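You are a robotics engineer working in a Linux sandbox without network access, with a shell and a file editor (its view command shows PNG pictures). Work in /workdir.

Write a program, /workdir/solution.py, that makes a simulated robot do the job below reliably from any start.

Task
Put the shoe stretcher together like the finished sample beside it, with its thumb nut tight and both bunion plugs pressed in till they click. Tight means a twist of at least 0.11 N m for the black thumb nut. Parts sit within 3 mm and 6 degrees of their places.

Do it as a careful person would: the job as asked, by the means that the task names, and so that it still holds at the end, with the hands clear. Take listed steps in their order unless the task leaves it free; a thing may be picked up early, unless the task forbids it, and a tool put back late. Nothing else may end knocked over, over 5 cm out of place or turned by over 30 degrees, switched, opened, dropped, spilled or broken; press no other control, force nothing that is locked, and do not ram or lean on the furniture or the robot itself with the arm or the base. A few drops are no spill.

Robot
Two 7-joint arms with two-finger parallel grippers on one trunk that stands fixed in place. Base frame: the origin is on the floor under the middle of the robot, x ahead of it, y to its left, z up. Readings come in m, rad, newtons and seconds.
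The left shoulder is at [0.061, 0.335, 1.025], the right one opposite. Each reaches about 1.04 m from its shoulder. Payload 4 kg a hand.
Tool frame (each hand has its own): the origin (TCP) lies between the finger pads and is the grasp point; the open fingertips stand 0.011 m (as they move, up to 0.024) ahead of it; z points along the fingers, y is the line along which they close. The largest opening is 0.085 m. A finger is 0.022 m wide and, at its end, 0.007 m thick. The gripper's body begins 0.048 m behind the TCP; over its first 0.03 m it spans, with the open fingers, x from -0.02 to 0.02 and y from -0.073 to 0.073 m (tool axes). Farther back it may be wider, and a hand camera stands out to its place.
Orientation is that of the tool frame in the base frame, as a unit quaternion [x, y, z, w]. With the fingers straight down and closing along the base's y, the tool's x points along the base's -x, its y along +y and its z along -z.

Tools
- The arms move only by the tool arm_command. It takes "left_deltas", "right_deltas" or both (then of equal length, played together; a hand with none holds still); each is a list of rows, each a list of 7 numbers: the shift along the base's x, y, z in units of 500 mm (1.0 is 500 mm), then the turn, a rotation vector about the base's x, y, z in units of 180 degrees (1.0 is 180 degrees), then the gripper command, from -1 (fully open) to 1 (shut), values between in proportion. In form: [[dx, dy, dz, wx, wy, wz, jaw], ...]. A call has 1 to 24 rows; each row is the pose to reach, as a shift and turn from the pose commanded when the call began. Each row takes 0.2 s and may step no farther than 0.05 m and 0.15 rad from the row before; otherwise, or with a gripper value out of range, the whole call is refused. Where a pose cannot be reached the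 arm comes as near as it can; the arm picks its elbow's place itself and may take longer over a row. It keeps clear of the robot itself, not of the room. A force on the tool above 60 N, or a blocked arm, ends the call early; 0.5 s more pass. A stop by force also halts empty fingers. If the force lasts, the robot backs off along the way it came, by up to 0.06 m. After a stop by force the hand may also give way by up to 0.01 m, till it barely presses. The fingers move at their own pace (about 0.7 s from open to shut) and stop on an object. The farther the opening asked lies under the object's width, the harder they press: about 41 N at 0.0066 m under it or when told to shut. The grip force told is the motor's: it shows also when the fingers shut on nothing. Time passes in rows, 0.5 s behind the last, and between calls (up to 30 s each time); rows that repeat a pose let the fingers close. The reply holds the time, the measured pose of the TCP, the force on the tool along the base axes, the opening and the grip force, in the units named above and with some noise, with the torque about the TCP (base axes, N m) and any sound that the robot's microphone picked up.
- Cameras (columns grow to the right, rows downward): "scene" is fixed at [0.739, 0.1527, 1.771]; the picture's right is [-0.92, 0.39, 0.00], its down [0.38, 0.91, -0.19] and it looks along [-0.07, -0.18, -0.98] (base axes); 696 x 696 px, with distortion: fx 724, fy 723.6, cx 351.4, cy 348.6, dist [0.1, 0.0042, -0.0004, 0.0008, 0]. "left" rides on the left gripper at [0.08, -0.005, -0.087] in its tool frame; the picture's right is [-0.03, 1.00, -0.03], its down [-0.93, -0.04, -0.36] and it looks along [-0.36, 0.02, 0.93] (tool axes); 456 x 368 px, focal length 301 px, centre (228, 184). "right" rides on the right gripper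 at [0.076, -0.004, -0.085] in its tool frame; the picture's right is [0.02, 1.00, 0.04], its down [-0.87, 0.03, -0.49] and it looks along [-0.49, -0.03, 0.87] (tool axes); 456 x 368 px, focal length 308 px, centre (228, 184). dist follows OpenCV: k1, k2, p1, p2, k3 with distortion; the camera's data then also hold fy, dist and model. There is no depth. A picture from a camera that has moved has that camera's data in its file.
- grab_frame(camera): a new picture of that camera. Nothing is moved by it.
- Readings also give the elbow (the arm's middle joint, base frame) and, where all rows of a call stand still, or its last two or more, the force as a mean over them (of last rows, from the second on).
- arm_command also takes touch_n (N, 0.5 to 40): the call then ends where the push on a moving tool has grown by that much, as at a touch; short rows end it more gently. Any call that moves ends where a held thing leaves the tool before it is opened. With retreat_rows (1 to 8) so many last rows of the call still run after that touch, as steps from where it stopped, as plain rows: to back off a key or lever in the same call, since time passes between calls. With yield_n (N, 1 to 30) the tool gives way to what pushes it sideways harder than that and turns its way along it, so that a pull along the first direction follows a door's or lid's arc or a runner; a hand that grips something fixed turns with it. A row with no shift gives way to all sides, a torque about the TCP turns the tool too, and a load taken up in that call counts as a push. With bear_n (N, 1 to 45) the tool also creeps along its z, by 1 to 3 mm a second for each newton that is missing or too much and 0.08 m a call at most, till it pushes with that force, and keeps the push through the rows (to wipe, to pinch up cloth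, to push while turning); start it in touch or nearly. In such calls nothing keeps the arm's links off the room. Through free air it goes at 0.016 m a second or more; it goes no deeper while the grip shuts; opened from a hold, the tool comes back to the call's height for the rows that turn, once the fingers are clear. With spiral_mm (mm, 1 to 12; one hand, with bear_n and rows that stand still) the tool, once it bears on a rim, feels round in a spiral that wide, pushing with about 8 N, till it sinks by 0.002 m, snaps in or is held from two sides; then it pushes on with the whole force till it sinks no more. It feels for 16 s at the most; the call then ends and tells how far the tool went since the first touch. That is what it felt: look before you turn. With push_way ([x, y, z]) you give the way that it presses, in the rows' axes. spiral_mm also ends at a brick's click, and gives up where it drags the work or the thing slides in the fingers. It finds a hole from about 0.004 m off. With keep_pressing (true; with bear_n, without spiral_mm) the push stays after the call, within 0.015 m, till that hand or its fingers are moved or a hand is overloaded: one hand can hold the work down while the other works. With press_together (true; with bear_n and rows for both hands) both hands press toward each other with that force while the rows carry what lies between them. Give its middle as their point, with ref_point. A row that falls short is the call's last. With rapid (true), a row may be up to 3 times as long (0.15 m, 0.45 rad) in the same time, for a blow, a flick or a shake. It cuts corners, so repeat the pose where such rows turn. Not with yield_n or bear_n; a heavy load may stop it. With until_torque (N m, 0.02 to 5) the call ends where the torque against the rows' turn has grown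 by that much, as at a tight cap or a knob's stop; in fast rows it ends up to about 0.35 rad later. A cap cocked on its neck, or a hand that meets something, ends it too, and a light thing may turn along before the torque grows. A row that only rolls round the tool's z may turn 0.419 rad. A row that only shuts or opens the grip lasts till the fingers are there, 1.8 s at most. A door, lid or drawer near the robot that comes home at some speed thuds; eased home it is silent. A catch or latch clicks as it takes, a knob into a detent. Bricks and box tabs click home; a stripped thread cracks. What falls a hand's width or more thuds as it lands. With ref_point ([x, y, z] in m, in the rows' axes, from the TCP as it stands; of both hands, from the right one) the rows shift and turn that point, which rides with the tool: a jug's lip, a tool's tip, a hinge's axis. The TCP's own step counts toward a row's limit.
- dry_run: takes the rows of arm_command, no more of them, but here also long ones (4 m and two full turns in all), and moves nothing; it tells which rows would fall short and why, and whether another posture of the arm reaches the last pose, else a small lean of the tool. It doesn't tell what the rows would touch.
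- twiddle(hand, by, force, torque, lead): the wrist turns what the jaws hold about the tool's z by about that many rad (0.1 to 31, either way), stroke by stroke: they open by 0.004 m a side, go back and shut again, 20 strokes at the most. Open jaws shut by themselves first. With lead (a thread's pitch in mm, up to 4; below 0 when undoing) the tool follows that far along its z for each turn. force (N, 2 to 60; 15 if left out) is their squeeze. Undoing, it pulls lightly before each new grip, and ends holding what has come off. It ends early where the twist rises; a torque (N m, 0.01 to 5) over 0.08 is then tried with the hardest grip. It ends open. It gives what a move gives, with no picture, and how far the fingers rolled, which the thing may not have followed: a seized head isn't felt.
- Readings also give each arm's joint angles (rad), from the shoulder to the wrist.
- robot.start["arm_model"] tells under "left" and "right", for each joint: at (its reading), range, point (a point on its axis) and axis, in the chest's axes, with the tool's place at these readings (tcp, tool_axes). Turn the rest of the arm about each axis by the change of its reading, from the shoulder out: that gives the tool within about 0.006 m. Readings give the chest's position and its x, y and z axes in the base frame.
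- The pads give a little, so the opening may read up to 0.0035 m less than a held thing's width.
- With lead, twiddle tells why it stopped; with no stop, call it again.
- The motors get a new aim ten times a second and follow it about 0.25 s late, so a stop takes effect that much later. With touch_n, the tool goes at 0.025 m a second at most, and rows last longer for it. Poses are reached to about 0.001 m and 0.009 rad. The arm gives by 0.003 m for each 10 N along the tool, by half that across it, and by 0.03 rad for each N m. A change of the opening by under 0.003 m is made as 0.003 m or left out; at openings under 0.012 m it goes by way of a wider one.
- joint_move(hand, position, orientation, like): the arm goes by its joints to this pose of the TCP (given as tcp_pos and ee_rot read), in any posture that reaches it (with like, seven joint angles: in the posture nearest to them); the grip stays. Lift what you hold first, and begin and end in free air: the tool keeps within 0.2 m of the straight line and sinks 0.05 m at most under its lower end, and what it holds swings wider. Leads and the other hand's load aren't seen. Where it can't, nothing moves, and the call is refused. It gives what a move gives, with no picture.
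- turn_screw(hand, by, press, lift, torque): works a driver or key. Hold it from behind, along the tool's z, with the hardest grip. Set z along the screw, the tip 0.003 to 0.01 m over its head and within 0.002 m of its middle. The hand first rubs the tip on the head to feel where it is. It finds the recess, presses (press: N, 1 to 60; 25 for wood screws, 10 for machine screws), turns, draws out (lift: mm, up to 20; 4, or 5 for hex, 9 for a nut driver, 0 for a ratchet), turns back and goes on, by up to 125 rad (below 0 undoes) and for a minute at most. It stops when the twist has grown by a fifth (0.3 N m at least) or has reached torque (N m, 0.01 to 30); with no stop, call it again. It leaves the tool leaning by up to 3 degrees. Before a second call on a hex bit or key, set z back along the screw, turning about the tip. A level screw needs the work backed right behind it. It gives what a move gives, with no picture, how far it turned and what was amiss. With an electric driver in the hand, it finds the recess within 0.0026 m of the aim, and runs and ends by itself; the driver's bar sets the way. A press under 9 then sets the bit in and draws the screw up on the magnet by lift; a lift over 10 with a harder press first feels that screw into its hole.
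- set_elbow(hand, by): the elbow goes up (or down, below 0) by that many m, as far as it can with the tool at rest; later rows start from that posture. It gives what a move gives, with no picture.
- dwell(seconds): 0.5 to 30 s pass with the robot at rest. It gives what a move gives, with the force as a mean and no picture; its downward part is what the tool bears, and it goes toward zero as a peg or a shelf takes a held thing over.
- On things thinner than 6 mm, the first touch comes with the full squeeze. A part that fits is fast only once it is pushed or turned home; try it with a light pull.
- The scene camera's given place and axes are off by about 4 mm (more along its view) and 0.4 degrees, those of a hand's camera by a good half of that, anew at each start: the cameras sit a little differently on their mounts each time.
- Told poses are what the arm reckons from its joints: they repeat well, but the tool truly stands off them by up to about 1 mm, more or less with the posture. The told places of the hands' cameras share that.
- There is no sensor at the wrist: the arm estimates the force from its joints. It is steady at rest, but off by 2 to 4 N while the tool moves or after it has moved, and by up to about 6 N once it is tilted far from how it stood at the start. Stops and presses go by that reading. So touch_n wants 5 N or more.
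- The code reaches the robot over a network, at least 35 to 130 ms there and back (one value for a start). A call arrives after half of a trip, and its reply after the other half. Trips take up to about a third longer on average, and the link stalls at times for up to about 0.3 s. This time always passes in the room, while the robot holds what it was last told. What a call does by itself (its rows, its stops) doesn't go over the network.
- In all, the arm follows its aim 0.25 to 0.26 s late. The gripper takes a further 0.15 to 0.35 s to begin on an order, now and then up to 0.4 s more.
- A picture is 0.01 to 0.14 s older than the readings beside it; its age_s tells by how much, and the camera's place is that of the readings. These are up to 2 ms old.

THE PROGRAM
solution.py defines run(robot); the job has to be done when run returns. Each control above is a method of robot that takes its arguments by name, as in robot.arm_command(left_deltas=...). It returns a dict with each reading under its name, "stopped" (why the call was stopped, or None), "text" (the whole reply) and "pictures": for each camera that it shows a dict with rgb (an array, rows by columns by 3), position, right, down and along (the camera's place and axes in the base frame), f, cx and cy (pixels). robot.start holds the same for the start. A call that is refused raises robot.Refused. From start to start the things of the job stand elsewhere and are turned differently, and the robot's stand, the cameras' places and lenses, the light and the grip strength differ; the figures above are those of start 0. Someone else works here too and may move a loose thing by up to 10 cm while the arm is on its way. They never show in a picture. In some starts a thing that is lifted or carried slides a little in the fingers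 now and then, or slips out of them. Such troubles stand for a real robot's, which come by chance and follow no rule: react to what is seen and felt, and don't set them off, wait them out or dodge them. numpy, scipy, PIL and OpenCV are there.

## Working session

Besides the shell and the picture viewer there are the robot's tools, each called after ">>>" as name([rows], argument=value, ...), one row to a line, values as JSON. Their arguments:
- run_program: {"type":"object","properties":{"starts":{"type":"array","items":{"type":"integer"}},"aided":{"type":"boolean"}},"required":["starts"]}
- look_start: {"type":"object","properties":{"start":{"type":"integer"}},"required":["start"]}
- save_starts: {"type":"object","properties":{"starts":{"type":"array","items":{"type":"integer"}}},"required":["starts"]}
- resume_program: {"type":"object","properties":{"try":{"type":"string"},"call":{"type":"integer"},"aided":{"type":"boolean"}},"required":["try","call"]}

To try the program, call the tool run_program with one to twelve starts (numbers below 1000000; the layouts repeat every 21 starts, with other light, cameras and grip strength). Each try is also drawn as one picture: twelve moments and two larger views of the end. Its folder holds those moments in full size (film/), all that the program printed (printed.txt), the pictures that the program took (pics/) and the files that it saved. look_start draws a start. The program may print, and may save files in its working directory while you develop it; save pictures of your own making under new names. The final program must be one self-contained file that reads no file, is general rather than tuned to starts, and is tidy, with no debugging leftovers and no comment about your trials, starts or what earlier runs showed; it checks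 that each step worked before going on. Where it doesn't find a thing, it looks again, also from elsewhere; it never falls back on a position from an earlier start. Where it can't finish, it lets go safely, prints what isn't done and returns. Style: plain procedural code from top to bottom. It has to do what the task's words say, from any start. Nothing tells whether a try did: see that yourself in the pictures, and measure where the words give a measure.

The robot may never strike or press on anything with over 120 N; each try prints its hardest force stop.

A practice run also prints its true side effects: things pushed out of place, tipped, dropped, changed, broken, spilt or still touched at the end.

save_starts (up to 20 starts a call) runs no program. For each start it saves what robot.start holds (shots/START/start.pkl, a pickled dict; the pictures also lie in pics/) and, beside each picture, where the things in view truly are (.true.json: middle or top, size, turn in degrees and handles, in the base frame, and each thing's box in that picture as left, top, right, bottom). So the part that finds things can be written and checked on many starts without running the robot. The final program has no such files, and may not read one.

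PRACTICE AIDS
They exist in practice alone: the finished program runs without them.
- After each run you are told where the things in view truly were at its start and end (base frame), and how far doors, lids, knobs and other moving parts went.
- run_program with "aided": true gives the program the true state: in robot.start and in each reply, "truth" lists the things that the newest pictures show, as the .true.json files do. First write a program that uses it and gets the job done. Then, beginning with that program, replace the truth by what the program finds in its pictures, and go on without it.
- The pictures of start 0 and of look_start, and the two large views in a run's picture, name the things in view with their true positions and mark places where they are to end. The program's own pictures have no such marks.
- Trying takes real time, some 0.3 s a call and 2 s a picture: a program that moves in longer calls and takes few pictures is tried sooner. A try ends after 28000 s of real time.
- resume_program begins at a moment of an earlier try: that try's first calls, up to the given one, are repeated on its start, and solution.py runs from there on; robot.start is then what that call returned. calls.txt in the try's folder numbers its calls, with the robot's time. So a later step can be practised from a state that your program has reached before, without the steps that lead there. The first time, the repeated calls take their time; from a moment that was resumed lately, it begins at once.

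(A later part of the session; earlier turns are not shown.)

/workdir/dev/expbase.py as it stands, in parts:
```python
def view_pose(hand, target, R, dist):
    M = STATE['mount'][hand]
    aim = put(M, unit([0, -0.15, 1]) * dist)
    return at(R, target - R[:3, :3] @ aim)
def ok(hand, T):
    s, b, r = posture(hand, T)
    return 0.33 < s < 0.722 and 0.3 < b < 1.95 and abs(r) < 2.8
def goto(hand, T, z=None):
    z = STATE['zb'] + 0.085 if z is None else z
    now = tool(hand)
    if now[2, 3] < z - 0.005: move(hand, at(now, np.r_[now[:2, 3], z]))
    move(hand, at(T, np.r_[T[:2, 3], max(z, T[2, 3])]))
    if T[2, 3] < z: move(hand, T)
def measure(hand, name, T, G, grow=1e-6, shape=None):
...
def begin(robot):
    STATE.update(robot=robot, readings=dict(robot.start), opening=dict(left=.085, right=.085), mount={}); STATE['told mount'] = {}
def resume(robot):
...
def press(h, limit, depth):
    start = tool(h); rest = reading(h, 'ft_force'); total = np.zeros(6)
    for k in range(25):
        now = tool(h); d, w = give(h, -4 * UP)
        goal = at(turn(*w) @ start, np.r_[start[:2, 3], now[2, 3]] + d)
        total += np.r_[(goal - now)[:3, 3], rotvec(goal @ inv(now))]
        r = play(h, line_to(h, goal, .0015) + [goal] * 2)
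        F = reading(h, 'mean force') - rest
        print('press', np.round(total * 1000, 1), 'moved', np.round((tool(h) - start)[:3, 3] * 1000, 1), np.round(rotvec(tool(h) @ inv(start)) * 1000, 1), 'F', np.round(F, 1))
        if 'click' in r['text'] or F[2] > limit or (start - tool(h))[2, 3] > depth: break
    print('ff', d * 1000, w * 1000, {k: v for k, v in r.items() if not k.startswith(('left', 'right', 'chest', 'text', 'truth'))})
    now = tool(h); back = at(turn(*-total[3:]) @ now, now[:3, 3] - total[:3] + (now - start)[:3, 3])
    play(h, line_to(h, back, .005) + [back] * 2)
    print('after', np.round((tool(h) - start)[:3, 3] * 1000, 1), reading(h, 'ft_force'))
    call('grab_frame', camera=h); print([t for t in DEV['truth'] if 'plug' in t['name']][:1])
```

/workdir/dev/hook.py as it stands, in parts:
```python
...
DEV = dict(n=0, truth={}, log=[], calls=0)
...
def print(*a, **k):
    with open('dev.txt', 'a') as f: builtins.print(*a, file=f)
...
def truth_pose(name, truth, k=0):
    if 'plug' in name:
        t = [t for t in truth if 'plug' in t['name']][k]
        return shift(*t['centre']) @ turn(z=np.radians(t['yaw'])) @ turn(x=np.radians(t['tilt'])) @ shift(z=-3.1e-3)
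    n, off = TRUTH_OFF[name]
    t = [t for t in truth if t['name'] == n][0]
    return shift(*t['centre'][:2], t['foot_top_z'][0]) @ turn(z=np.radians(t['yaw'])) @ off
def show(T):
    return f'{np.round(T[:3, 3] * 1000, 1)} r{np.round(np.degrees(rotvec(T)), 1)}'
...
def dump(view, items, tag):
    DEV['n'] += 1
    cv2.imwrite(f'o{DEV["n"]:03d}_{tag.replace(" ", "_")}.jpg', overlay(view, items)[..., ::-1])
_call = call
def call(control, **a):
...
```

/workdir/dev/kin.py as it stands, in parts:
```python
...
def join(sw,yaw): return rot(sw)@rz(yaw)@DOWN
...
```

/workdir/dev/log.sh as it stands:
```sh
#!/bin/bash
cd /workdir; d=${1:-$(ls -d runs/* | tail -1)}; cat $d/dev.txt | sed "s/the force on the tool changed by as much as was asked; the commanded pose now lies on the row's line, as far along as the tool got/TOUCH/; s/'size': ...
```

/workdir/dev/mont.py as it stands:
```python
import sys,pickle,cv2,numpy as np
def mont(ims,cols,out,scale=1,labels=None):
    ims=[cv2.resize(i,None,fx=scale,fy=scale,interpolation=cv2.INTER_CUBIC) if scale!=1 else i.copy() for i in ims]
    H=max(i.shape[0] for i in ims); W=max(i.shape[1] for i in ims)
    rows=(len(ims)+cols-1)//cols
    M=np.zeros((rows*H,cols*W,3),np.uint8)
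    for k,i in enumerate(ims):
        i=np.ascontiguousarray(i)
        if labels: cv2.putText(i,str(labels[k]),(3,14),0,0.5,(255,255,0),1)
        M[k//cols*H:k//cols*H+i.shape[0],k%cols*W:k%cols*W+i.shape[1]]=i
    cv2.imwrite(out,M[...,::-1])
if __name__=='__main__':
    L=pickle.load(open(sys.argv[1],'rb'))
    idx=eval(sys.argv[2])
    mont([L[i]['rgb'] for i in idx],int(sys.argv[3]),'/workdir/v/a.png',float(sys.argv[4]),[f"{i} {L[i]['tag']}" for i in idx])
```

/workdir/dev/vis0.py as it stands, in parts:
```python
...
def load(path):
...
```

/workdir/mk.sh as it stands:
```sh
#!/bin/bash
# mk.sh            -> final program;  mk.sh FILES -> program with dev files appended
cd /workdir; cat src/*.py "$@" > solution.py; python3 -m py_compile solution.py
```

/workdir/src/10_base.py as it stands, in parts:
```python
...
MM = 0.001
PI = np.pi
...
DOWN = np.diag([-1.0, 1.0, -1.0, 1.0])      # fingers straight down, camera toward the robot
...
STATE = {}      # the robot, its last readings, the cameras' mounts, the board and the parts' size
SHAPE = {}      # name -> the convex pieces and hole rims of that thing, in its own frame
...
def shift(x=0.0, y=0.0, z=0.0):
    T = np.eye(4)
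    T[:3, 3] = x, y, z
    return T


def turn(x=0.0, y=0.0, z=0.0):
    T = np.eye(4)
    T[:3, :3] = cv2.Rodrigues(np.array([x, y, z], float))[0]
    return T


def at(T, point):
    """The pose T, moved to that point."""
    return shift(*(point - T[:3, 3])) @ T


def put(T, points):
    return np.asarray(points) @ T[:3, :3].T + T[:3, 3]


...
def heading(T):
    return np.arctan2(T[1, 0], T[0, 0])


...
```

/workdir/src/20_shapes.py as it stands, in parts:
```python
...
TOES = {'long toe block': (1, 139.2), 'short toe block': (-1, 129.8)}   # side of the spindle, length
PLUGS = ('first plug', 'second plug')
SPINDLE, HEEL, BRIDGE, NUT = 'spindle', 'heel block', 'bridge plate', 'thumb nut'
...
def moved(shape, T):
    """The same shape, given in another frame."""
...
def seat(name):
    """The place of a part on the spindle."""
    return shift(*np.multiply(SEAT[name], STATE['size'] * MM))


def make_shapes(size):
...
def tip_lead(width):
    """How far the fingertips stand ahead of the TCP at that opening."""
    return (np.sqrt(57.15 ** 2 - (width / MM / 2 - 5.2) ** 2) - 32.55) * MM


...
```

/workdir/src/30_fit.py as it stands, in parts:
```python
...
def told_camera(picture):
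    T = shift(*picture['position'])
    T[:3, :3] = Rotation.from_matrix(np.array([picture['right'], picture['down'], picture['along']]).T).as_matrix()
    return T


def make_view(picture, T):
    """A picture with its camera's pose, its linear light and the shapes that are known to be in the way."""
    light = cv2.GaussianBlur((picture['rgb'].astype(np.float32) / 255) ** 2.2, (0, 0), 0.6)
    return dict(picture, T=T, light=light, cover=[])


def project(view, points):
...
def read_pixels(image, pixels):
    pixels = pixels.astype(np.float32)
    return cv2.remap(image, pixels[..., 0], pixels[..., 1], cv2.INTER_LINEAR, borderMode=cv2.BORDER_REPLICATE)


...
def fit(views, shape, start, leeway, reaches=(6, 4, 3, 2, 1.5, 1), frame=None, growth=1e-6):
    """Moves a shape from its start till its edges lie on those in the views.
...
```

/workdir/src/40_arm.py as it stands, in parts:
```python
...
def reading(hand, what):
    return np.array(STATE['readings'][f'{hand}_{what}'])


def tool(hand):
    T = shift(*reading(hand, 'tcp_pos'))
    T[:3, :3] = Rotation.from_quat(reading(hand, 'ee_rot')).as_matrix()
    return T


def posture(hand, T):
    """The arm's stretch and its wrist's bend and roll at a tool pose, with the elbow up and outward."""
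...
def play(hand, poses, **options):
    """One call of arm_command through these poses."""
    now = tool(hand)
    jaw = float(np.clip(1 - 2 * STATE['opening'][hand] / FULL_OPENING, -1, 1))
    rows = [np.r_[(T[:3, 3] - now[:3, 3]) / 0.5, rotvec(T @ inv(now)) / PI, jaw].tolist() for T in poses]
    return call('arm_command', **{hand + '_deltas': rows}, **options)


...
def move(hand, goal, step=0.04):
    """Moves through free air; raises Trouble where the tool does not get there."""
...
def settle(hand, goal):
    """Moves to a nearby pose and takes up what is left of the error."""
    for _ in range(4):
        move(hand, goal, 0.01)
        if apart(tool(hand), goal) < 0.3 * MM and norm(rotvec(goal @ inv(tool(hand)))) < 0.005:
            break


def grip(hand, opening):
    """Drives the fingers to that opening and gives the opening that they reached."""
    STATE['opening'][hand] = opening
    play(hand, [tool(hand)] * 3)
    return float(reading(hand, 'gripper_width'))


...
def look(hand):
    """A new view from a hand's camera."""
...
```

>>> resume_program(try="012_start7", call=119, aided=true)

```text
start 7: the program ran to its end; ended at 245 s after 63 calls; force stops 0; side effects: none; picture: runs/014_start7/film.png
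truly, at the start (base frame, m): stretcher spindle middle [0.697, -0.071, 0.754], turned -100.0 degrees; long toe block middle [0.596, -0.347, 0.742], turned 91.0 degrees; short toe block middle [0.707, -0.338, 0.742], turned -107.0 degrees; brass bridge plate middle [0.587, 0.072, 0.727], turned 173.0 degrees; heel block middle [0.595, 0.165, 0.747], turned 100.0 degrees; black thumb nut middle [0.536, 0.042, 0.729], turned -32.0 degrees; white bunion plug middle [0.571, -0.075, 0.73], turned -60.0 degrees; white bunion plug middle [0.496, -0.199, 0.719], turned 106.0 degrees
truly, at the end (base frame, m): stretcher spindle middle [0.679, -0.161, 0.754], turned -99.0 degrees; long toe block middle [0.685, -0.274, 0.746], turned -99.0 degrees; short toe block middle [0.638, -0.262, 0.746], turned -99.0 degrees; brass bridge plate middle [0.587, 0.072, 0.727], turned 173.0 degrees; heel block middle [0.595, 0.165, 0.747], turned 100.0 degrees; black thumb nut middle [0.536, 0.042, 0.729], turned -32.0 degrees; white bunion plug middle [0.682, -0.28, 0.756], turned -172.0 degrees; white bunion plug middle [0.496, -0.199, 0.719], turned 106.0 degrees; stretcher work board middle [0.686, -0.066, 0.722], turned -95.0 degrees; white left trainer tongue middle [0.97, -0.155, 0.818], turned to 146.7 degrees (shut 0.0, open 150.0); finished sample stretcher middle [0.82, 0.113, 0.755], turned -95.0 degrees; white left trainer middle [1.071, -0.155, 0.79], turned 180.0 degrees
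truly, parts that move: white left trainer tongue turns from 0 (shut) to 150 (open) degrees: 146.7 at the start, 146.7 to 146.7 on the way, 146.7 at the end
```

```bash
cd /workdir && dev/log.sh
```

```text
 #1 t=151.2 dwell {'seconds': 0.5} right [ 692. -207.3 775.9] r[-101.9 -62.2 -78.4] F[ 0.9 -1.1 1.3] M[-0.42 -0.23 0.45] w0.0148 []
press [-1. -0.7 -4.1 -5.3 5.6 0. ] moved [-0.3 -0.2 -0.4] [ 3.8 -6.1 -0.3] F [1.3 1.4 4.6]
press [ -1.7 -1.1 -8.1 -14.3 17.3 0.3] moved [-0.2 0. -1.3] [-5.3 3.3 -0.1] F [ 0.6 0.9 11. ]
press [ -2.5 -1.8 -12.2 -14.2 19.5 0.3] moved [-0.7 -0.2 -2.4] [-0.5 -2.2 -1.7] F [ 3.3 2.3 13.9]
press [ -2.8 -2.2 -16.3 -18.9 27.3 2. ] moved [-0.8 -1.4 -4.1] [-0.1 6.9 5.6] F [ 1.7 1.7 18.1]
press [ -3. -1.5 -20.3 -24.1 25.9 -3.6] moved [-1.3 -1.6 -5.6] [-3.2 4.6 -2.8] F [ 0.2 1.3 19.8]
press [ -2.8 -0.6 -24.4 -26.1 26.8 -0.8] moved [-1.2 -1.7 -5.8] [ 3.6 1.8 -3.1] F [-1.5 -0.4 25.5]
press [ -2.6 0.5 -28.4 -34.9 30.6 2.4] moved [-1. -1.5 -5.8] [-5.6 6.9 2.3] F [-3. -2.7 33. ]
press [ -2.6 1.3 -32.4 -34.6 29.3 0.1] moved [-1. -1.5 -5.9] [-3.3 3.1 1.8] F [-3.3 -4. 38.5]
press [ -2.6 2.1 -36.5 -36.5 31.8 -1.7] moved [-0.8 -1.5 -6.1] [3.3 0.6 2.9] F [-5.4 -5.6 44.4]
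ff [-1.0214 -0.6707 -4.0451] [-5.2403 5.5522 0. ] {'stopped': None, 'clock': 165.3, 'pictures': {}}
after [-1.2 -1.2 -5.6] [-0.1 -1.6 2.4]
[{'white bunion plug', 'centre': [0.7, -0.191, 0.76], 'yaw': -172.0, 'tilt': 6, 'foot_top_z': [0.749, 0.772]}]
press [-1. -0.3 -2.1 -1.1 3.6 0. ] moved [-1.2 -0.4 -1.9] [-0. 0. 0.] F [-0.4 0.4 0.5]
press [-0.9 -0.3 -4.1 -2.2 7.2 0. ] moved [-1. -0.6 -3.2] [-8.4 0.7 8.5] F [-0.2 1. 1.5]
press [-0.9 -0. -6.2 5.2 10.1 -8.5] moved [-0.4 -0.2 -3.1] [ 3.3 5.4 -1.5] F [-1. 0.6 4.6]
press [-1.5 -0.2 -8.2 0.9 8.3 -7. ] moved [-0.4 0.2 -3.2] [-1.5 -1.3 -0. ] F [-0.5 1.1 7.1]
press [ -2.1 -0.7 -10.3 1.3 13.2 -7. ] moved [ 0. 0.3 -3.3] [ 2.8 -0.2 -2.8] F [-1.6 0.2 9.8]
press [ -3.2 -1.4 -12.3 -2.6 17. -4.1] moved [-0.2 0.1 -3.4] [ 1.5 1.3 -2.8] F [-0.4 1.9 11.5]
press [ -4. -1.8 -14.4 -5.2 19.3 -1.3] moved [-0.7 -0.1 -3.4] [-2.8 0.2 2.8] F [ 0. 1.8 13.6]
press [ -4.3 -2.1 -16.4 -3.4 22.7 -4.1] moved [-0.6 -0.1 -3.5] [0.5 5.6 2.8] F [-0.5 0.9 16.5]
press [ -4.8 -2.3 -18.5 -5. 20.6 -7. ] moved [ 0.4 -0.1 -3.8] [0.2 2.8 0. ] F [-0.2 0.9 18. ]
press [ -6.2 -2.5 -20.6 -6.3 21.4 -7. ] moved [-0.3 -0.4 -3.9] [ 1.3 -1.5 1.3] F [ 0.2 1.1 20.8]
press [ -6.9 -2.5 -22.6 -8.7 26.6 -8.3] moved [-0.3 -0.4 -4.1] [-4.3 -1.1 0. ] F [ 0.1 1.5 23.2]
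 #33 t=197.0 arm_command {} right [ 698.6 -191.1 789.7] r[-136.9 -116.2 -0. ] F[ 1. 0.2 21.3] M[ 0.17 -0.39 0.13] w0.0 ['heard: snap']
press [ -7.7 -2.4 -24.7 -5.4 31.2 -8.3] moved [-1.2 -0.1 -7.8] [ 1.5 1.3 -1.5] F [ 1.4 1.3 22. ]
press [ -7.5 -2.7 -26.7 -8. 33.5 -6.8] moved [-0.9 -0.1 -7.9] [-0.8 7.2 -2.8] F [ 1.1 1.7 23.8]
press [ -7.6 -2.9 -28.8 -8.2 29.9 -4. ] moved [-0.9 -0.1 -8. ] [-0.8 7.2 -2.8] F [ 0.9 1.1 26.5]
press [ -7.8 -3.2 -30.8 -8.4 26.3 -1.1] moved [-0.8 -0.2 -8.1] [-5.6 0.5 4.1] F [-0.3 1.6 29. ]
press [ -8. -3.3 -32.9 -3.8 29.5 -5.3] moved [-0.4 -0.5 -8.1] [1.5 1.3 2.8] F [-0.9 1.7 31.4]
press [ -8.6 -3.2 -34.9 -6.5 31.8 -8.1] moved [-0.4 -0.5 -8.2] [ 1.5 1.3 -7.2] F [-1.4 1. 34.6]
press [ -9.3 -3. -37. -9. 34. -0.9] moved [-0.4 -0.4 -8.3] [-1.5 -1.3 -0. ] F [-1. -0.1 36.4]
press [ -9.9 -3. -39. -8.6 38.9 -0.9] moved [-0.3 -0.4 -8.3] [ 1.3 -1.5 -0. ] F [-1.9 -0.2 39. ]
press [-10.7 -2.9 -41.1 -10.9 44.1 -0.9] moved [-0.2 -0.2 -8.4] [-5.2 6.1 0. ] F [-1.3 0.2 40.6]
press [-11.5 -3.1 -43.1 -6.8 41.5 -1. ] moved [-0.2 -0.2 -8.4] [-5.4 3.3 0. ] F [-1.1 -0.2 43. ]
ff [-1.0347 -0.3387 -2.0497] [-1.0483 3.5739 0. ] {'stopped': None, 'clock': 209.2, 'pictures': {}}
after [ 0.6 0.1 -7.4] [-1.7 -1.4 1.2]
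[{'white bunion plug', 'centre': [0.701, -0.19, 0.756], 'yaw': -172.0, 'tilt': 5, 'foot_top_z': [0.745, 0.767]}]
 #45 t=212.9 dwell {'seconds': 0.5} right [ 700.4 -190.8 790. ] r[-136.6 -116.8 -0. ] F[-1.9 -1.4 1.1] M[ 0.06 -0.25 0.06] w0.0 []
[ 0. -3.5 1.9] 0.0087
```

```bash
cd /workdir && sed -i "s/if 'click' in r\['text'\] or/if 'snap' in r['text'] or/; s/print('press', np.round(total \* 1000, 1), 'moved'/print('moved'/; /print('ff'/d" dev/expbase.py && cat > dev/exp6.py <<'EOF'
def tr_(h):
    call('grab_frame', camera=h); print([t for t in DEV['truth'] if ('plug' in t['name'] and t['centre'][0] > .6) or 'long' in t['name']])
def orbit(h, S, tag):
    grip(h, .085); vs = []
    for a in (.3, -.5, -1.3, -2.1):
        P = view_pose(h, put(S @ seat(PLUGS[0]), [0, 0, 0]), turn(z=a + .6) @ turn(y=-.55) @ DOWN, .135)
        if ok(h, P): move(h, P); vs.append(look(h))
    B, sc, g = fit(vs, SHAPE['long toe block'], S @ seat('long toe block'), [.003] * 3 + [.02] * 3)
    P0 = B @ inv(seat('long toe block')) @ seat(PLUGS[0])
    P, sc, g = fit(vs, SHAPE[PLUGS[0]][:1], P0, [.003] * 3 + [.1, .1, 0])
    print(tag, len(vs), show(inv(S) @ B), 'plug', show(inv(P0) @ P), sc)
    for v in vs: dump(v, [(SHAPE[PLUGS[0]][:1], P)], tag)
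    return P0
def run(robot):
    begin(robot); call('dwell', seconds=.5); h = 'right'; STATE['opening'][h] = 0
    tr_(h)
    settle(h, shift(z=-.002) @ tool(h))
    press(h, 42, .014)
    tr, S = resume(robot)
    P0 = orbit(h, S, 'snapped')
    for a in (0, PI / 2):
        G = min([at(S, P0[:3, 3]) @ shift(0, 0, .005 + tip_lead(.015)) @ turn(z=a + b) @ DOWN for b in (0, PI)], key=lambda T: abs(posture(h, T)[2]))
        grip(h, .022); move(h, shift(z=.05) @ G); settle(h, G); grip(h, .008); tr_(h); grip(h, .022); move(h, shift(z=.05) @ G); tr_(h)
    orbit(h, S, 'gripped')
EOF
./mk.sh dev/hook.py dev/expbase.py dev/exp6.py
```

```text
(no output)
```

>>> resume_program(try="012_start7", call=131, aided=true)

```text
start 7: the program ran to its end; ended at 286 s after 76 calls; force stops 0; side effects: none; picture: runs/015_start7/film.png
truly, at the start (base frame, m): stretcher spindle middle [0.697, -0.071, 0.754], turned -100.0 degrees; long toe block middle [0.596, -0.347, 0.742], turned 91.0 degrees; short toe block middle [0.707, -0.338, 0.742], turned -107.0 degrees; brass bridge plate middle [0.587, 0.072, 0.727], turned 173.0 degrees; heel block middle [0.595, 0.165, 0.747], turned 100.0 degrees; black thumb nut middle [0.536, 0.042, 0.729], turned -32.0 degrees; white bunion plug middle [0.571, -0.075, 0.73], turned -60.0 degrees; white bunion plug middle [0.496, -0.199, 0.719], turned 106.0 degrees
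truly, at the end (base frame, m): stretcher spindle middle [0.698, -0.071, 0.754], turned -99.0 degrees; long toe block middle [0.703, -0.184, 0.746], turned -100.0 degrees; short toe block middle [0.657, -0.172, 0.746], turned -99.0 degrees; brass bridge plate middle [0.587, 0.072, 0.727], turned 173.0 degrees; heel block middle [0.595, 0.165, 0.747], turned 100.0 degrees; black thumb nut middle [0.536, 0.042, 0.729], turned -32.0 degrees; white bunion plug middle [0.7, -0.19, 0.756], turned -172.0 degrees; stretcher work board middle [0.686, -0.066, 0.722], turned -95.0 degrees; white left trainer tongue middle [0.97, -0.155, 0.818], turned to 146.7 degrees (shut 0.0, open 150.0); finished sample stretcher middle [0.82, 0.113, 0.755], turned -95.0 degrees; white left trainer middle [1.071, -0.155, 0.79], turned 180.0 degrees; olive towel middle [1.073, -0.421, 0.752], its own corners [[0.897, -0.492, 0.743], [0.892, -0.343, 0.724], [0.92, -0.346, 0.751], [0.893, -0.49, 0.754]], 16% lying open
truly, parts that move: white left trainer tongue turns from 0 (shut) to 150 (open) degrees: 146.7 at the start, 146.7 to 146.7 on the way, 146.7 at the end
```

```bash
cd /workdir && dev/log.sh
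```

```text
 #1 t=166.8 dwell {'seconds': 0.5} right [ 700.7 -190.3 803.7] r[136.9 116.3 0. ] F[ 0.7 -1.1 -0.7] M[ 0.22 0.04 -0.08] w0.0 []
[{'long toe block', 'centre': [0.704, -0.184, 0.746], 'yaw': -99.0, 'tilt': 0, 'foot_top_z': [0.726, 0.766]}, {'white bunion plug', 'centre': [0.701, -0.191, 0.763], 'yaw': -171.0, 'tilt': 0, 'foot_top_z': [0.753, 0.774]}]
moved [-1.9 -0.6 -1.9] [ 0. -0. -0.] F [ 1. 1.2 -1.3]
moved [-0.8 -1. -4. ] [3.5 8.2 1.5] F [-0.8 0.5 -0.7]
moved [-0.7 0.3 -4.4] [ 0. -0. -0.] F [-0.7 0.1 1.6]
moved [-0.7 -0.2 -4.6] [-3.9 4.6 -0. ] F [0.3 0.5 2.3]
moved [-0.8 -0.1 -5. ] [-2.8 0.2 -0. ] F [0.7 0.5 5. ]
moved [-0.3 -0.3 -5.2] [ 0.2 2.8 -0. ] F [0.1 0.2 8.4]
moved [-0.5 -0.1 -5.4] [ 1.5 1.3 -0. ] F [0.5 0.2 9.3]
moved [-0.2 -0.3 -6. ] [ 0. -0. -0.] F [ 0.3 0.4 12.5]
moved [-0.5 0.1 -6.5] [-1.1 4.3 -1.3] F [ 0.7 0.5 13.6]
moved [ 0. 0.2 -6.9] [ 1.5 1.3 -1.3] F [ 0.7 0.6 16. ]
moved [-1. -0.3 -7.5] [ 2.6 -3. -1.3] F [ 1.1 0.4 16.9]
moved [-0.9 -0.4 -7.7] [-6.9 2. 7.1] F [ 0.4 0.8 19.4]
 #19 t=188.3 arm_command {} right [ 700.6 -190.9 790. ] r[137.3 116.2 -0.2] F[ 1.3 0.2 18. ] M[ 0.12 -0.19 0.07] w0.0 ['heard: snap']
moved [ -0.4 -0.9 -11.5] [ 1.8 4.1 -2.8] F [ 1.1 1. 21.2]
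after [ -0.6 -1.2 -11.1] [-1. -1.1 0. ]
[{'white bunion plug', 'centre': [0.7, -0.191, 0.756], 'yaw': -171.0, 'tilt': 2, 'foot_top_z': [0.746, 0.767]}]
 #22 t=191.2 dwell {'seconds': 0.5} right [ 700.5 -191.1 790.4] r[137.1 116.6 0.2] F[-1. -0.8 -0.4] M[ 0.2 -0.18 0.06] w0.0 []
snapped 4 [54.6 13.9 5. ] r[ 0.4 -0.3 -0.2] plug [ 0.4 0.1 -0.2] r[ 0.3 1.7 -0. ] 0.9419940322016677
[{'long toe block', 'centre': [0.704, -0.184, 0.746], 'yaw': -100.0, 'tilt': 0, 'foot_top_z': [0.726, 0.766]}, {'white bunion plug', 'centre': [0.7, -0.191, 0.756], 'yaw': -172.0, 'tilt': 2, 'foot_top_z': [0.746, 0.767]}]
[{'long toe block', 'centre': [0.704, -0.184, 0.746], 'yaw': -100.0, 'tilt': 0, 'foot_top_z': [0.726, 0.766]}, {'white bunion plug', 'centre': [0.7, -0.191, 0.756], 'yaw': -172.0, 'tilt': 2, 'foot_top_z': [0.746, 0.767]}]
[{'long toe block', 'centre': [0.703, -0.184, 0.746], 'yaw': -100.0, 'tilt': 0, 'foot_top_z': [0.726, 0.766]}, {'white bunion plug', 'centre': [0.7, -0.19, 0.756], 'yaw': -172.0, 'tilt': 1, 'foot_top_z': [0.746, 0.767]}]
[{'long toe block', 'centre': [0.703, -0.184, 0.746], 'yaw': -100.0, 'tilt': 0, 'foot_top_z': [0.726, 0.766]}, {'white bunion plug', 'centre': [0.7, -0.19, 0.756], 'yaw': -172.0, 'tilt': 1, 'foot_top_z': [0.746, 0.767]}]
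gripped 4 [54.4 13.7 4.4] r[ 0.8 -0.2 -0.8] plug [ 0.3 -0.1 0.1] r[-0.2 1.1 -0. ] 0.9065607360874613
```

```bash
cd /workdir && cat > dev/exp4.py <<'EOF'
def run(robot):
    tr, S = resume(robot); STATE['zb'] += .04
    built = list(SHAPE[SPINDLE]) + [p for n in list(TOES) + [HEEL, BRIDGE] for p in moved(SHAPE[n], seat(n))]
    h = 'left'
    G = min([S @ shift(-.2055 * STATE['size'], 0, .012) @ turn(y=-.5) @ shift(z=tip_lead(.044)) @ turn(z=a) @ DOWN for a in (0, PI)], key=lambda T: abs(posture(h, T)[2]))
    grip(h, .06); goto(h, G); print(grip(h, .040), posture(h, G), show(G))
    h = 'right'
    G = min([S @ seat(NUT) @ shift(0, 0, .004 + tip_lead(.024)) @ turn(z=a) @ DOWN for a in np.arange(0, 6, .5)], key=lambda T: abs(posture(h, T)[2]))
    S2 = measure(h, SPINDLE, S, G, shape=built); G = S2 @ inv(S) @ G; S = S2
    grip(h, .036); move(h, shift(z=.02) @ G); settle(h, G)
    def tr_():
        call('grab_frame', camera=h); print([(t['name'][-6:], t['centre'], t['yaw']) for t in DEV['truth'] if 'nut' in t['name'] or 'spindle' in t['name'] or 'bridge' in t['name']])
    for tq in (None, .11, .15, .2, .25, .35, .5):
        r = call('twiddle', hand=h, by=20 if not tq else 3, lead=1.0, **(dict(torque=tq) if tq else {}))
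        tr_()
EOF
./mk.sh dev/hook.py dev/expbase.py dev/exp4.py
```

```text
(no output)
```

>>> resume_program(try="009_start19", call=200, aided=true)

```text
start 19: the program ran to its end; ended at 541 s after 43 calls; force stops 0; side effects: none; picture: runs/016_start19/film.png
truly, at the start (base frame, m): stretcher spindle middle [0.666, -0.103, 0.769], turned -89.0 degrees; long toe block middle [0.674, -0.364, 0.757], turned 160.0 degrees; short toe block middle [0.551, -0.366, 0.757], turned 101.0 degrees; brass bridge plate middle [0.558, 0.038, 0.742], turned -174.0 degrees; heel block middle [0.607, 0.156, 0.762], turned -177.0 degrees; black thumb nut middle [0.526, -0.077, 0.744], turned 1.0 degrees; white bunion plug middle [0.468, -0.112, 0.734], turned 122.0 degrees; white bunion plug middle [0.458, -0.211, 0.734], turned 71.0 degrees; stretcher work board middle [0.661, -0.092, 0.737], turned -96.0 degrees
truly, at the end (base frame, m): stretcher spindle middle [0.66, -0.099, 0.769], turned -94.0 degrees; long toe block middle [0.675, -0.211, 0.761], turned -94.0 degrees; short toe block middle [0.628, -0.203, 0.761], turned -95.0 degrees; brass bridge plate middle [0.656, -0.159, 0.785], turned -95.0 degrees; heel block middle [0.664, -0.039, 0.762], turned -94.0 degrees; black thumb nut middle [0.655, -0.16, 0.796], turned -11.0 degrees; white bunion plug middle [0.468, -0.112, 0.734], turned 122.0 degrees; white bunion plug middle [0.458, -0.211, 0.734], turned 71.0 degrees; stretcher work board middle [0.661, -0.092, 0.737], turned -96.0 degrees; finished sample stretcher middle [0.798, 0.083, 0.77], turned -96.0 degrees; white left trainer tongue middle [0.947, -0.188, 0.864], turned to 114.5 degrees (shut 0.0, open 150.0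); green brush pot middle [0.823, 0.356, 0.766], turned 90.0 degrees; white left trainer middle [1.037, -0.194, 0.809], turned 179.0 degrees
truly, parts that move: white left trainer tongue turns from 0 (shut) to 150 (open) degrees: 114.5 at the start, 114.5 to 114.5 on the way, 114.5 at the end
```

```bash
cd /workdir && dev/log.sh "" 420
```

```text
 #1 t=352.2 dwell {'seconds': 0.5} right [ 663.6 -161.1 879.3] r[-40.7 175.2 0.2] F[ 0. -1.8 0.1] M[ 0.23 0.09 -0.16] w0.0853 []
0.0404 (np.float64(0.630676302780698), np.float64(0.8795999733183301), np.float64(1.3205784213868534)) [671.3 49.4 769.4] r[ 109.1 -113. 27.9]
measure spindle [-1.4 -0.4 -0. ] r[-0. -0. 0.2] 0.78 0.9999999992909563
 #30 t=466.0 twiddle {'hand': 'right', 'by': 20, 'lead': 1.0} right [ 663.7 -161.4 815.9] r[179.5 -1.8 -0.2] F[ 0. -1. -0.6] M[ 0.11 -0.03 -0.07] w0.036 ['fingers rolled: 13.317', 'strokes: 8', 'stopped: it turns too hard, or the strokes slip, at about 0.67 N m']
[('pindle', [0.665, -0.101, 0.769], -92.0), (' plate', [0.664, -0.162, 0.785], -92.0), ('mb nut', [0.663, -0.162, 0.796], -7.0)]
 #32 t=478.2 twiddle {'hand': 'right', 'by': 3, 'lead': 1.0, 'torque': 0.11} right [ 663.8 -160.8 815.8] r[179.5 -7.7 -0.2] F[-0.7 -1.6 0.3] M[ 0.18 -0.25 -0.18] w0.036 ['fingers rolled: 0.017', 'strokes: 2', 'stopped: the twist at the wrist rose to the torque asked for']
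[('pindle', [0.665, -0.1, 0.769], -92.0), (' plate', [0.663, -0.161, 0.785], -93.0), ('mb nut', [0.663, -0.161, 0.796], -7.0)]
 #34 t=490.4 twiddle {'hand': 'right', 'by': 3, 'lead': 1.0, 'torque': 0.15} right [ 664.2 -160.6 815.9] r[179.1 -13.7 0. ] F[-0.5 -1.4 -0.3] M[ 0.15 -0.03 -0.1 ] w0.036 ['fingers rolled: 0.035', 'strokes: 2', 'stopped: the twist at the wrist rose to the torque asked for']
[('pindle', [0.665, -0.1, 0.769], -92.0), (' plate', [0.663, -0.161, 0.785], -93.0), ('mb nut', [0.663, -0.161, 0.796], -7.0)]
 #36 t=502.1 twiddle {'hand': 'right', 'by': 3, 'lead': 1.0, 'torque': 0.2} right [ 664.2 -160.7 816.3] r[178.8 -18.5 0.2] F[-0.4 -1.5 -0.2] M[ 0.25 -0.02 -0.26] w0.0369 ['fingers rolled: 0.035', 'strokes: 2', 'stopped: the twist at the wrist rose to the torque asked for']
[('pindle', [0.665, -0.1, 0.769], -92.0), (' plate', [0.663, -0.16, 0.785], -92.0), ('mb nut', [0.663, -0.161, 0.796], -3.0)]
 #38 t=514.1 twiddle {'hand': 'right', 'by': 3, 'lead': 1.0, 'torque': 0.25} right [ 663.1 -161.6 816.5] r[177.1 -31.3 0.2] F[-0.4 -2.1 -0.5] M[ 0.28 -0.16 -0.14] w0.0356 ['fingers rolled: 0.035', 'strokes: 2', 'stopped: the twist at the wrist rose to the torque asked for']
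[('pindle', [0.664, -0.1, 0.769], -92.0), (' plate', [0.662, -0.16, 0.785], -93.0), ('mb nut', [0.662, -0.161, 0.796], -4.0)]
 #40 t=526.8 twiddle {'hand': 'right', 'by': 3, 'lead': 1.0, 'torque': 0.35} right [ 663.4 -161.7 816.7] r[174.6 -43.7 0.2] F[ 0.4 -2.7 -1.9] M[ 0.32 0.02 -0.07] w0.0356 ['fingers rolled: 0.035', 'strokes: 2', 'stopped: the twist at the wrist rose to the torque asked for']
[('pindle', [0.663, -0.099, 0.769], -93.0), (' plate', [0.661, -0.16, 0.785], -93.0), ('mb nut', [0.66, -0.16, 0.796], -9.0)]
 #42 t=540.8 twiddle {'hand': 'right', 'by': 3, 'lead': 1.0, 'torque': 0.5} right [ 663.4 -160.2 818.3] r[179.2 -14. 0.4] F[-0.7 -1.2 0.2] M[ 0.17 -0.17 -0.06] w0.036 ['fingers rolled: 0.646', 'strokes: 2', 'stopped: the twist at the wrist rose to the torque asked for']
[('pindle', [0.66, -0.099, 0.769], -94.0), (' plate', [0.656, -0.159, 0.785], -95.0), ('mb nut', [0.655, -0.16, 0.796], -11.0)]
```

```bash
cd /workdir && cat > dev/exp4.py <<'EOF'
def run(robot):
    begin(robot); call('dwell', seconds=.5); h = 'right'; STATE['opening'].update(right=.036, left=.04)
    def tr_():
        call('grab_frame', camera=h); print([(t['name'][-6:], t['centre'], t['yaw']) for t in DEV['truth'] if 'nut' in t['name'] or 'spindle' in t['name'] or 'bridge' in t['name']])
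    def st(tag):
        M = []; F = []
        for k in range(6):
            r = _call('dwell', seconds=.5); M.append(reading(h, 'ft_torque')[2]); F.append(reading('left', 'ft_force'))
        print(tag, np.array(M), round(np.mean(M), 3), 'left', np.mean(F, 0).round(2), np.std(F, 0).round(2), round(np.degrees(heading(tool(h))), 1))
    st('before')
    call('twiddle', hand=h, by=20, lead=1.0, torque=0.2); tr_(); st('open')
    for k in range(2):
        grip(h, .01); st('gripped'); tr_()
        for j in range(4 - k):
            T = tool(h); play(h, [T @ turn(z=.02 * i) for i in (1, 2, 3, 3)]); st('turned')
        tr_(); grip(h, .032); st('open'); tr_()
EOF
./mk.sh dev/hook.py dev/expbase.py dev/exp4.py
```

```text
(no output)
```

>>> resume_program(try="016_start19", call=229, aided=true)

```text
start 19: the program ran to its end; ended at 550 s after 98 calls; force stops 0; side effects: stretcher is still touched; picture: runs/017_start19/film.png
truly, at the start (base frame, m): stretcher spindle middle [0.666, -0.103, 0.769], turned -89.0 degrees; long toe block middle [0.674, -0.364, 0.757], turned 160.0 degrees; short toe block middle [0.551, -0.366, 0.757], turned 101.0 degrees; brass bridge plate middle [0.558, 0.038, 0.742], turned -174.0 degrees; heel block middle [0.607, 0.156, 0.762], turned -177.0 degrees; black thumb nut middle [0.526, -0.077, 0.744], turned 1.0 degrees; white bunion plug middle [0.468, -0.112, 0.734], turned 122.0 degrees; white bunion plug middle [0.458, -0.211, 0.734], turned 71.0 degrees; stretcher work board middle [0.661, -0.092, 0.737], turned -96.0 degrees
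truly, at the end (base frame, m): stretcher spindle middle [0.665, -0.1, 0.769], turned -93.0 degrees; long toe block middle [0.683, -0.211, 0.761], turned -93.0 degrees; short toe block middle [0.636, -0.204, 0.761], turned -93.0 degrees; brass bridge plate middle [0.663, -0.16, 0.785], turned -94.0 degrees; heel block middle [0.668, -0.039, 0.762], turned -93.0 degrees; black thumb nut middle [0.662, -0.161, 0.796], turned -10.0 degrees; white bunion plug middle [0.468, -0.112, 0.734], turned 122.0 degrees; stretcher work board middle [0.661, -0.092, 0.737], turned -96.0 degrees; finished sample stretcher middle [0.798, 0.083, 0.77], turned -96.0 degrees; white left trainer tongue middle [0.947, -0.188, 0.864], turned to 114.5 degrees (shut 0.0, open 150.0); green brush pot middle [0.823, 0.356, 0.766], turned 90.0 degrees; white left trainer middle [1.037, -0.194, 0.809], turned 179.0 degrees
truly, parts that move: white left trainer tongue turns from 0 (shut) to 150 (open) degrees: 114.5 at the start, 114.5 to 114.5 on the way, 114.5 at the end
```

```bash
cd /workdir && dev/log.sh "" 420
```

```text
 #1 t=394.7 dwell {'seconds': 0.5} right [ 663.3 -161.1 817. ] r[167.3 65.8 -0.2] F[-0.7 -1.2 0. ] M[ 0.17 -0.1 -0.06] w0.036 []
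before [-0.06 -0.07 -0.06 -0.07 -0.05 -0.04] -0.058 left [-0.22 1.27 1.67] [0.07 0.07 0.17] 43.0
 #2 t=457.7 twiddle {'hand': 'right', 'by': 20, 'lead': 1.0, 'torque': 0.2} right [ 663.5 -160.3 815.9] r[ 119.9 -132.9 -0.2] F[-0.6 -2. 0.2] M[ 0.25 -0.24 -0.03] w0.0356 ['fingers rolled: 12.427', 'strokes: 6', 'stopped: the twist at the wrist rose to the torque asked for']
[('pindle', [0.665, -0.1, 0.769], -92.0), (' plate', [0.664, -0.16, 0.785], -92.0), ('mb nut', [0.663, -0.161, 0.796], 8.0)]
open [-0.05 -0.03 -0.05 -0.05 -0.03 -0.05] -0.043 left [-0.42 1.95 0.65] [0.15 0.05 0.08] -95.9
gripped [ 0. -0.09 -0.08 0. -0.01 -0.08] -0.043 left [-0.05 1.9 0.85] [0.1 0.08 0.08] -95.9
[('pindle', [0.665, -0.1, 0.769], -92.0), (' plate', [0.664, -0.16, 0.785], -92.0), ('mb nut', [0.663, -0.161, 0.796], 8.0)]
turned [ 0.16 0.07 0.05 0. -0.05 -0.06] 0.028 left [1.13 1.88 0.95] [0.12 0.11 0.15] -99.0
turned [ 0.14 0.03 0.1 -0.04 0.07 -0.1 ] 0.033 left [1.03 1.98 0.87] [0.19 0.11 0.09] -102.3
turned [ 0.09 0. -0.01 0.03 -0.04 0.03] 0.017 left [1.1 2.03 0.93] [0.16 0.09 0.09] -105.7
turned [ 0.2 0.11 0.07 0.03 0.01 -0.02] 0.067 left [0.68 1.63 0.9 ] [0.34 0.17 0.08] -109.2
[('pindle', [0.666, -0.1, 0.769], -93.0), (' plate', [0.663, -0.16, 0.785], -94.0), ('mb nut', [0.663, -0.161, 0.796], -2.0)]
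open [-0.13 -0.18 -0.14 -0.15 -0.13 -0.16] -0.148 left [0.33 1.95 1.03] [0.14 0.14 0.07] -109.7
[('pindle', [0.666, -0.1, 0.769], -93.0), (' plate', [0.663, -0.16, 0.785], -94.0), ('mb nut', [0.663, -0.161, 0.796], -2.0)]
gripped [-0.17 -0.19 -0.09 -0.19 -0.17 -0.07] -0.147 left [0.1 1.8 0.7] [0.08 0.08 0.12] -109.7
[('pindle', [0.666, -0.1, 0.769], -93.0), (' plate', [0.663, -0.16, 0.785], -94.0), ('mb nut', [0.663, -0.161, 0.796], -2.0)]
turned [0.25 0.18 0.16 0.07 0.04 0.11] 0.135 left [1.12 2.1 1. ] [0.36 0.24 0.16] -112.6
turned [0.42 0.33 0.3 0.29 0.24 0.24] 0.303 left [0.92 2.08 1.2 ] [0.39 0.04 0.13] -116.1
turned [0.52 0.46 0.4 0.38 0.23 0.28] 0.378 left [1.12 1.93 0.68] [0.52 0.16 0.11] -119.5
[('pindle', [0.666, -0.1, 0.769], -93.0), (' plate', [0.663, -0.16, 0.785], -94.0), ('mb nut', [0.662, -0.161, 0.796], -10.0)]
open [0.11 0.11 0.09 0.1 0.1 0.1 ] 0.102 left [-0.23 1.83 0.98] [0.12 0.07 0.07] -120.0
[('pindle', [0.665, -0.1, 0.769], -93.0), (' plate', [0.663, -0.16, 0.785], -94.0), ('mb nut', [0.662, -0.161, 0.796], -10.0)]
```

```bash
cd /workdir && cat > dev/exp4.py <<'EOF'
def run(robot):
    begin(robot); call('dwell', seconds=.5); h = 'right'; STATE['opening'].update(right=.036, left=.04)
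    def tr_():
        call('grab_frame', camera=h); return [t['yaw'] for t in DEV['truth'] if 'nut' in t['name'] or 'spindle' in t['name'] or 'bridge' in t['name']]
    call('twiddle', hand=h, by=20, lead=1.0, torque=0.3); print(tr_())
    grip(h, 0); print(reading(h, 'ft_torque'), reading(h, 'finger_force'))
    for s in [-1] * 8 + [1] * 22:
        T = tool(h); r = play(h, [T @ turn(z=s * .025 * i) for i in (1, 2, 3)]); print(s, reading(h, 'ft_torque')[2], reading('left', 'ft_force')[0], tr_(), end=' ')
    grip(h, .032)
EOF
./mk.sh dev/hook.py dev/expbase.py dev/exp4.py
```

```text
(no output)
```

>>> resume_program(try="016_start19", call=229, aided=true)

```text
start 19: the program ran to its end; ended at 491 s after 65 calls; force stops 0; side effects: stretcher is still touched; picture: runs/018_start19/film.png
truly, at the start (base frame, m): stretcher spindle middle [0.666, -0.103, 0.769], turned -89.0 degrees; long toe block middle [0.674, -0.364, 0.757], turned 160.0 degrees; short toe block middle [0.551, -0.366, 0.757], turned 101.0 degrees; brass bridge plate middle [0.558, 0.038, 0.742], turned -174.0 degrees; heel block middle [0.607, 0.156, 0.762], turned -177.0 degrees; black thumb nut middle [0.526, -0.077, 0.744], turned 1.0 degrees; white bunion plug middle [0.468, -0.112, 0.734], turned 122.0 degrees; white bunion plug middle [0.458, -0.211, 0.734], turned 71.0 degrees; stretcher work board middle [0.661, -0.092, 0.737], turned -96.0 degrees
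truly, at the end (base frame, m): stretcher spindle middle [0.666, -0.1, 0.769], turned -93.0 degrees; long toe block middle [0.685, -0.211, 0.761], turned -92.0 degrees; short toe block middle [0.637, -0.204, 0.761], turned -93.0 degrees; brass bridge plate middle [0.664, -0.16, 0.785], turned -93.0 degrees; heel block middle [0.669, -0.039, 0.762], turned -93.0 degrees; black thumb nut middle [0.663, -0.16, 0.796], turned -11.0 degrees; white bunion plug middle [0.468, -0.112, 0.734], turned 122.0 degrees; stretcher work board middle [0.661, -0.092, 0.737], turned -96.0 degrees; finished sample stretcher middle [0.798, 0.083, 0.77], turned -96.0 degrees; white left trainer tongue middle [0.947, -0.188, 0.864], turned to 114.5 degrees (shut 0.0, open 150.0); green brush pot middle [0.823, 0.356, 0.766], turned 90.0 degrees; white left trainer middle [1.037, -0.194, 0.809], turned 179.0 degrees
truly, parts that move: white left trainer tongue turns from 0 (shut) to 150 (open) degrees: 114.5 at the start, 114.5 to 114.5 on the way, 114.5 at the end
```

```bash
cd /workdir && dev/log.sh "" 420
```

```text
 #1 t=394.7 dwell {'seconds': 0.5} right [ 663.3 -161.1 817. ] r[167.3 65.8 -0.2] F[-0.7 -1.2 0. ] M[ 0.17 -0.1 -0.06] w0.036 []
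 #2 t=451.3 twiddle {'hand': 'right', 'by': 20, 'lead': 1.0, 'torque': 0.3} right [ 664.3 -160.8 816.7] r[ 111.7 -140. 0.4] F[ 0.1 -2.4 -0.5] M[ 0.26 0.02 -0.18] w0.0356 ['fingers rolled: 12.427', 'strokes: 6', 'stopped: the twist at the wrist rose to the torque asked for']
[-92.0, -92.0, 2.0]
[ 0.32 0. -0.22] 36.7
-1 -0.39 -1.8 [-91.0, -92.0, 5.0]
-1 -0.42 -1.6 [-91.0, -92.0, 9.0]
-1 -0.3 -1.6 [-92.0, -92.0, 14.0]
-1 -0.26 -1.4 [-92.0, -92.0, 18.0]
-1 -0.23 -1.2 [-92.0, -92.0, 22.0]
-1 -0.38 -0.8 [-92.0, -92.0, 27.0]
-1 -0.22 -0.8 [-92.0, -92.0, 31.0]
-1 -0.11 -0.5 [-92.0, -92.0, 36.0]
1 0.02 -0.3 [-92.0, -92.0, 32.0]
1 0.02 -0.3 [-92.0, -92.0, 27.0]
1 0.02 -0.3 [-92.0, -92.0, 23.0]
1 -0.02 -0.1 [-93.0, -93.0, 19.0]
1 -0.01 0.1 [-93.0, -93.0, 15.0]
1 -0.03 0.2 [-93.0, -93.0, 11.0]
1 0.04 0.4 [-93.0, -93.0, 6.0]
1 0.05 0.5 [-93.0, -93.0, 3.0]
1 0.09 1.1 [-93.0, -93.0, 0.0]
1 0.23 1.6 [-93.0, -93.0, -3.0]
1 0.28 2.0 [-93.0, -93.0, -6.0]
1 0.21 2.1 [-93.0, -93.0, -9.0]
1 0.29 2.0 [-93.0, -93.0, -9.0]
1 0.21 1.4 [-93.0, -93.0, -10.0]
1 0.15 0.8 [-93.0, -93.0, -10.0]
1 0.16 0.6 [-93.0, -93.0, -10.0]
1 0.13 0.6 [-93.0, -93.0, -10.0]
1 0.29 1.3 [-93.0, -93.0, -10.0]
1 0.41 1.9 [-93.0, -94.0, -10.0]
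1 0.34 1.9 [-93.0, -94.0, -11.0]
1 0.32 1.6 [-93.0, -94.0, -11.0]
1 0.28 1.0 [-93.0, -93.0, -11.0]
```

```bash
cd /workdir && ./mk.sh dev/hook.py && cat > dev/common.py <<'EOF'
import sys,json,pickle,time,glob; sys.path[:0]=['/workdir/dev']
exec(''.join(open(f).read() for f in sorted(glob.glob('/workdir/src/*.py')))+open('/workdir/dev/hook.py').read())
print=builtins.print
from mont import mont
def shot(s):
    st=pickle.load(open(f'/workdir/shots/{s}/start.pkl','rb')); T={}
    for c in ('scene','left','right'):
        for t in json.load(open(f'/workdir/shots/{s}/pics/000_{c}.true.json'))['things']: T[(t['name'],tuple(t['centre']))]=t
    return st,list(T.values())
EOF
cat > dev/col.py <<'EOF'
exec(open('/workdir/dev/common.py').read())
make_shapes(1.)
D={}; cams=[]; ims=[]
for s in range(40):
    st,tr=shot(s); p=st['pictures']['scene']; v=make_view(p,told_camera(p)); cams.append(p['position'])
    S=truth_pose(SPINDLE,tr)
    allsh=[q for n in list(TOES)+[HEEL,SPINDLE] for q in moved(SHAPE[n],truth_pose(n,tr))]
    F,sc,g=max((fit([v],allsh,shift(x,y),[.01,.01,.01,0,0,.01],frame=S) for x in (-.008,0,.008) for y in (-.008,0,.008)),key=lambda r:r[1]); v['T']=inv(F)@v['T']
    col=lambda P:np.log(read_pixels(cv2.GaussianBlur(v['rgb'].astype(np.float32),(0,0),.8),project(v,np.array(P))[None])[0]+8)
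    g=np.array([(x,y,0) for x in np.linspace(-.2,.2,30) for y in np.linspace(-.1,.1,20)]); B=np.median(col(put(S,g)),0)
    f=lambda c:np.c_[c[:,0]-c[:,1],c[:,2]-c[:,1],c.mean(1)]
    D.setdefault('boardabs',[]).append(f(B[None]))
    pts={'toe':put(truth_pose('long toe block',tr),[(-.05,.005,.04),(-.015,.012,.03),(.04,.005,.015)]),'heel':put(truth_pose(HEEL,tr),[(0,0,.05)]),
         'bridge':put(truth_pose(BRIDGE,tr),[(0,.013,.008),(0,-.013,.008)]),'nut':put(truth_pose(NUT,tr),[(0,.007,.013),(0,-.007,.013)]),
         'plate':put(S,[(.055,0,.003),(.06,.02,.003)]),'knob':put(S,[(-.205,.01,.03),(-.205,-.01,.03)]),'plug':[put(truth_pose(PLUGS[0],tr,k),(0,0,.006)) for k in range(sum('plug' in t['name'] for t in tr))],
         'cloth':[(x,S[1,3]-.42,.72) for x in (.65,.7,.75)]}
    for k,P in pts.items(): D.setdefault(k,[]).append(f(col(P)-B))
    b=[t for t in tr if 'board' in t['name']]; sm=[t for t in tr if 'sample' in t['name']]
    if b:
        b=b[0]; k=b['size'][0]/.743; Tb=shift(*b['centre'][:2],S[2,3])@turn(z=np.radians(b['yaw']))
        if s<21: print(s,b['centre'],b['size'],round(S[2,3]-b['foot_top_z'][0],3),sm and (put(inv(Tb),sm[0]['centre'])/k*1000).round(0),sm and sm[0]['yaw']-b['yaw'])
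        X,Y=np.meshgrid(np.arange(-420,420,1.6),np.arange(230,-230,-1.6))
        if s<21: ims.append(read_pixels(v['rgb'],project(v,put(Tb,np.dstack([X,Y,0*X])*MM*k))))
for k,d in D.items(): d=np.vstack(d); print(k,np.percentile(d,[1,10,50,90,99],axis=0).T.round(2).tolist())
print(np.min(cams,0),np.max(cams,0)); mont(ims[:15],3,'v/a.png')
EOF
python3 dev/col.py
```

```text
1 [0.752, -0.061, 0.725] [0.735, 0.33, 0.021] 0.011 [-193.  120.   33.] 0.0
2 [0.739, -0.041, 0.727] [0.756, 0.339, 0.021] 0.012 [-192.  120.   32.] 0.0
5 [0.716, 0.014, 0.72] [0.739, 0.332, 0.021] 0.011 [] []
6 [0.74, -0.052, 0.722] [0.723, 0.325, 0.02] 0.012 [-191.  121.   33.] 0.0
8 [0.686, 0.127, 0.735] [0.751, 0.337, 0.021] 0.012 [-193.  121.   33.] 0.0
9 [0.721, -0.043, 0.727] [0.767, 0.344, 0.022] 0.012 [-192.  121.   33.] 0.0
10 [0.687, 0.022, 0.722] [0.742, 0.333, 0.021] 0.012 [-191.  122.   33.] 0.0
12 [0.66, -0.003, 0.727] [0.743, 0.334, 0.021] 0.012 [-193.  120.   33.] 0.0
13 [0.693, 0.083, 0.732] [0.73, 0.327, 0.021] 0.011 [-193.  121.   33.] 0.0
14 [0.684, 0.021, 0.723] [0.749, 0.336, 0.021] 0.012 [] []
15 [0.67, 0.014, 0.74] [0.731, 0.328, 0.021] 0.011 [] []
16 [0.673, 0.113, 0.73] [0.724, 0.325, 0.02] 0.011 [-192.  121.   33.] 0.0
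17 [0.672, -0.022, 0.723] [0.753, 0.338, 0.021] 0.012 [-193.  119.   34.] 0.0
18 [0.675, 0.012, 0.732] [0.761, 0.341, 0.021] 0.012 [-192.  121.   32.] 0.0
19 [0.661, -0.092, 0.737] [0.73, 0.328, 0.021] 0.011 [] []
20 [0.757, -0.146, 0.727] [0.745, 0.334, 0.021] 0.011 [] []
boardabs [[-0.33, -0.28, -0.22, -0.13, -0.04], [-0.26, -0.22, -0.12, -0.07, -0.06], [4.15, 4.28, 4.43, 4.65, 4.89]]
toe [[0.22, 0.39, 0.46, 0.54, 0.59], [-0.56, -0.45, -0.27, -0.15, -0.06], [-0.25, 0.18, 0.47, 0.66, 0.76]]
heel [[0.15, 0.32, 0.41, 0.46, 0.54], [-0.41, -0.35, -0.2, -0.09, -0.04], [0.21, 0.52, 0.62, 0.77, 0.84]]
bridge [[0.19, 0.38, 0.47, 0.53, 0.57], [-1.67, -1.2, -0.85, -0.62, -0.39], [-0.78, -0.23, 0.04, 0.24, 0.35]]
nut [[-0.07, 0.16, 0.2, 0.24, 0.29], [0.08, 0.1, 0.15, 0.19, 0.23], [-0.76, -0.46, -0.25, -0.07, -0.04]]
plate [[-0.06, 0.18, 0.21, 0.26, 0.28], [0.05, 0.06, 0.1, 0.16, 0.2], [-0.15, 0.03, 0.29, 0.52, 0.58]]
knob [[-0.06, 0.16, 0.2, 0.25, 0.27], [0.05, 0.08, 0.13, 0.18, 0.22], [-0.99, -0.69, -0.49, -0.33, -0.21]]
plug [[-0.04, 0.18, 0.22, 0.27, 0.31], [0.03, 0.06, 0.1, 0.16, 0.23], [0.34, 0.65, 0.88, 1.1, 1.23]]
cloth [[0.02, 0.15, 0.19, 0.25, 0.27], [-0.02, 0.16, 0.21, 0.27, 0.28], [0.17, 0.52, 0.73, 0.95, 1.12]]
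[ 0.4522 -0.356   1.6996] [0.9068 0.4176 1.8022]
```

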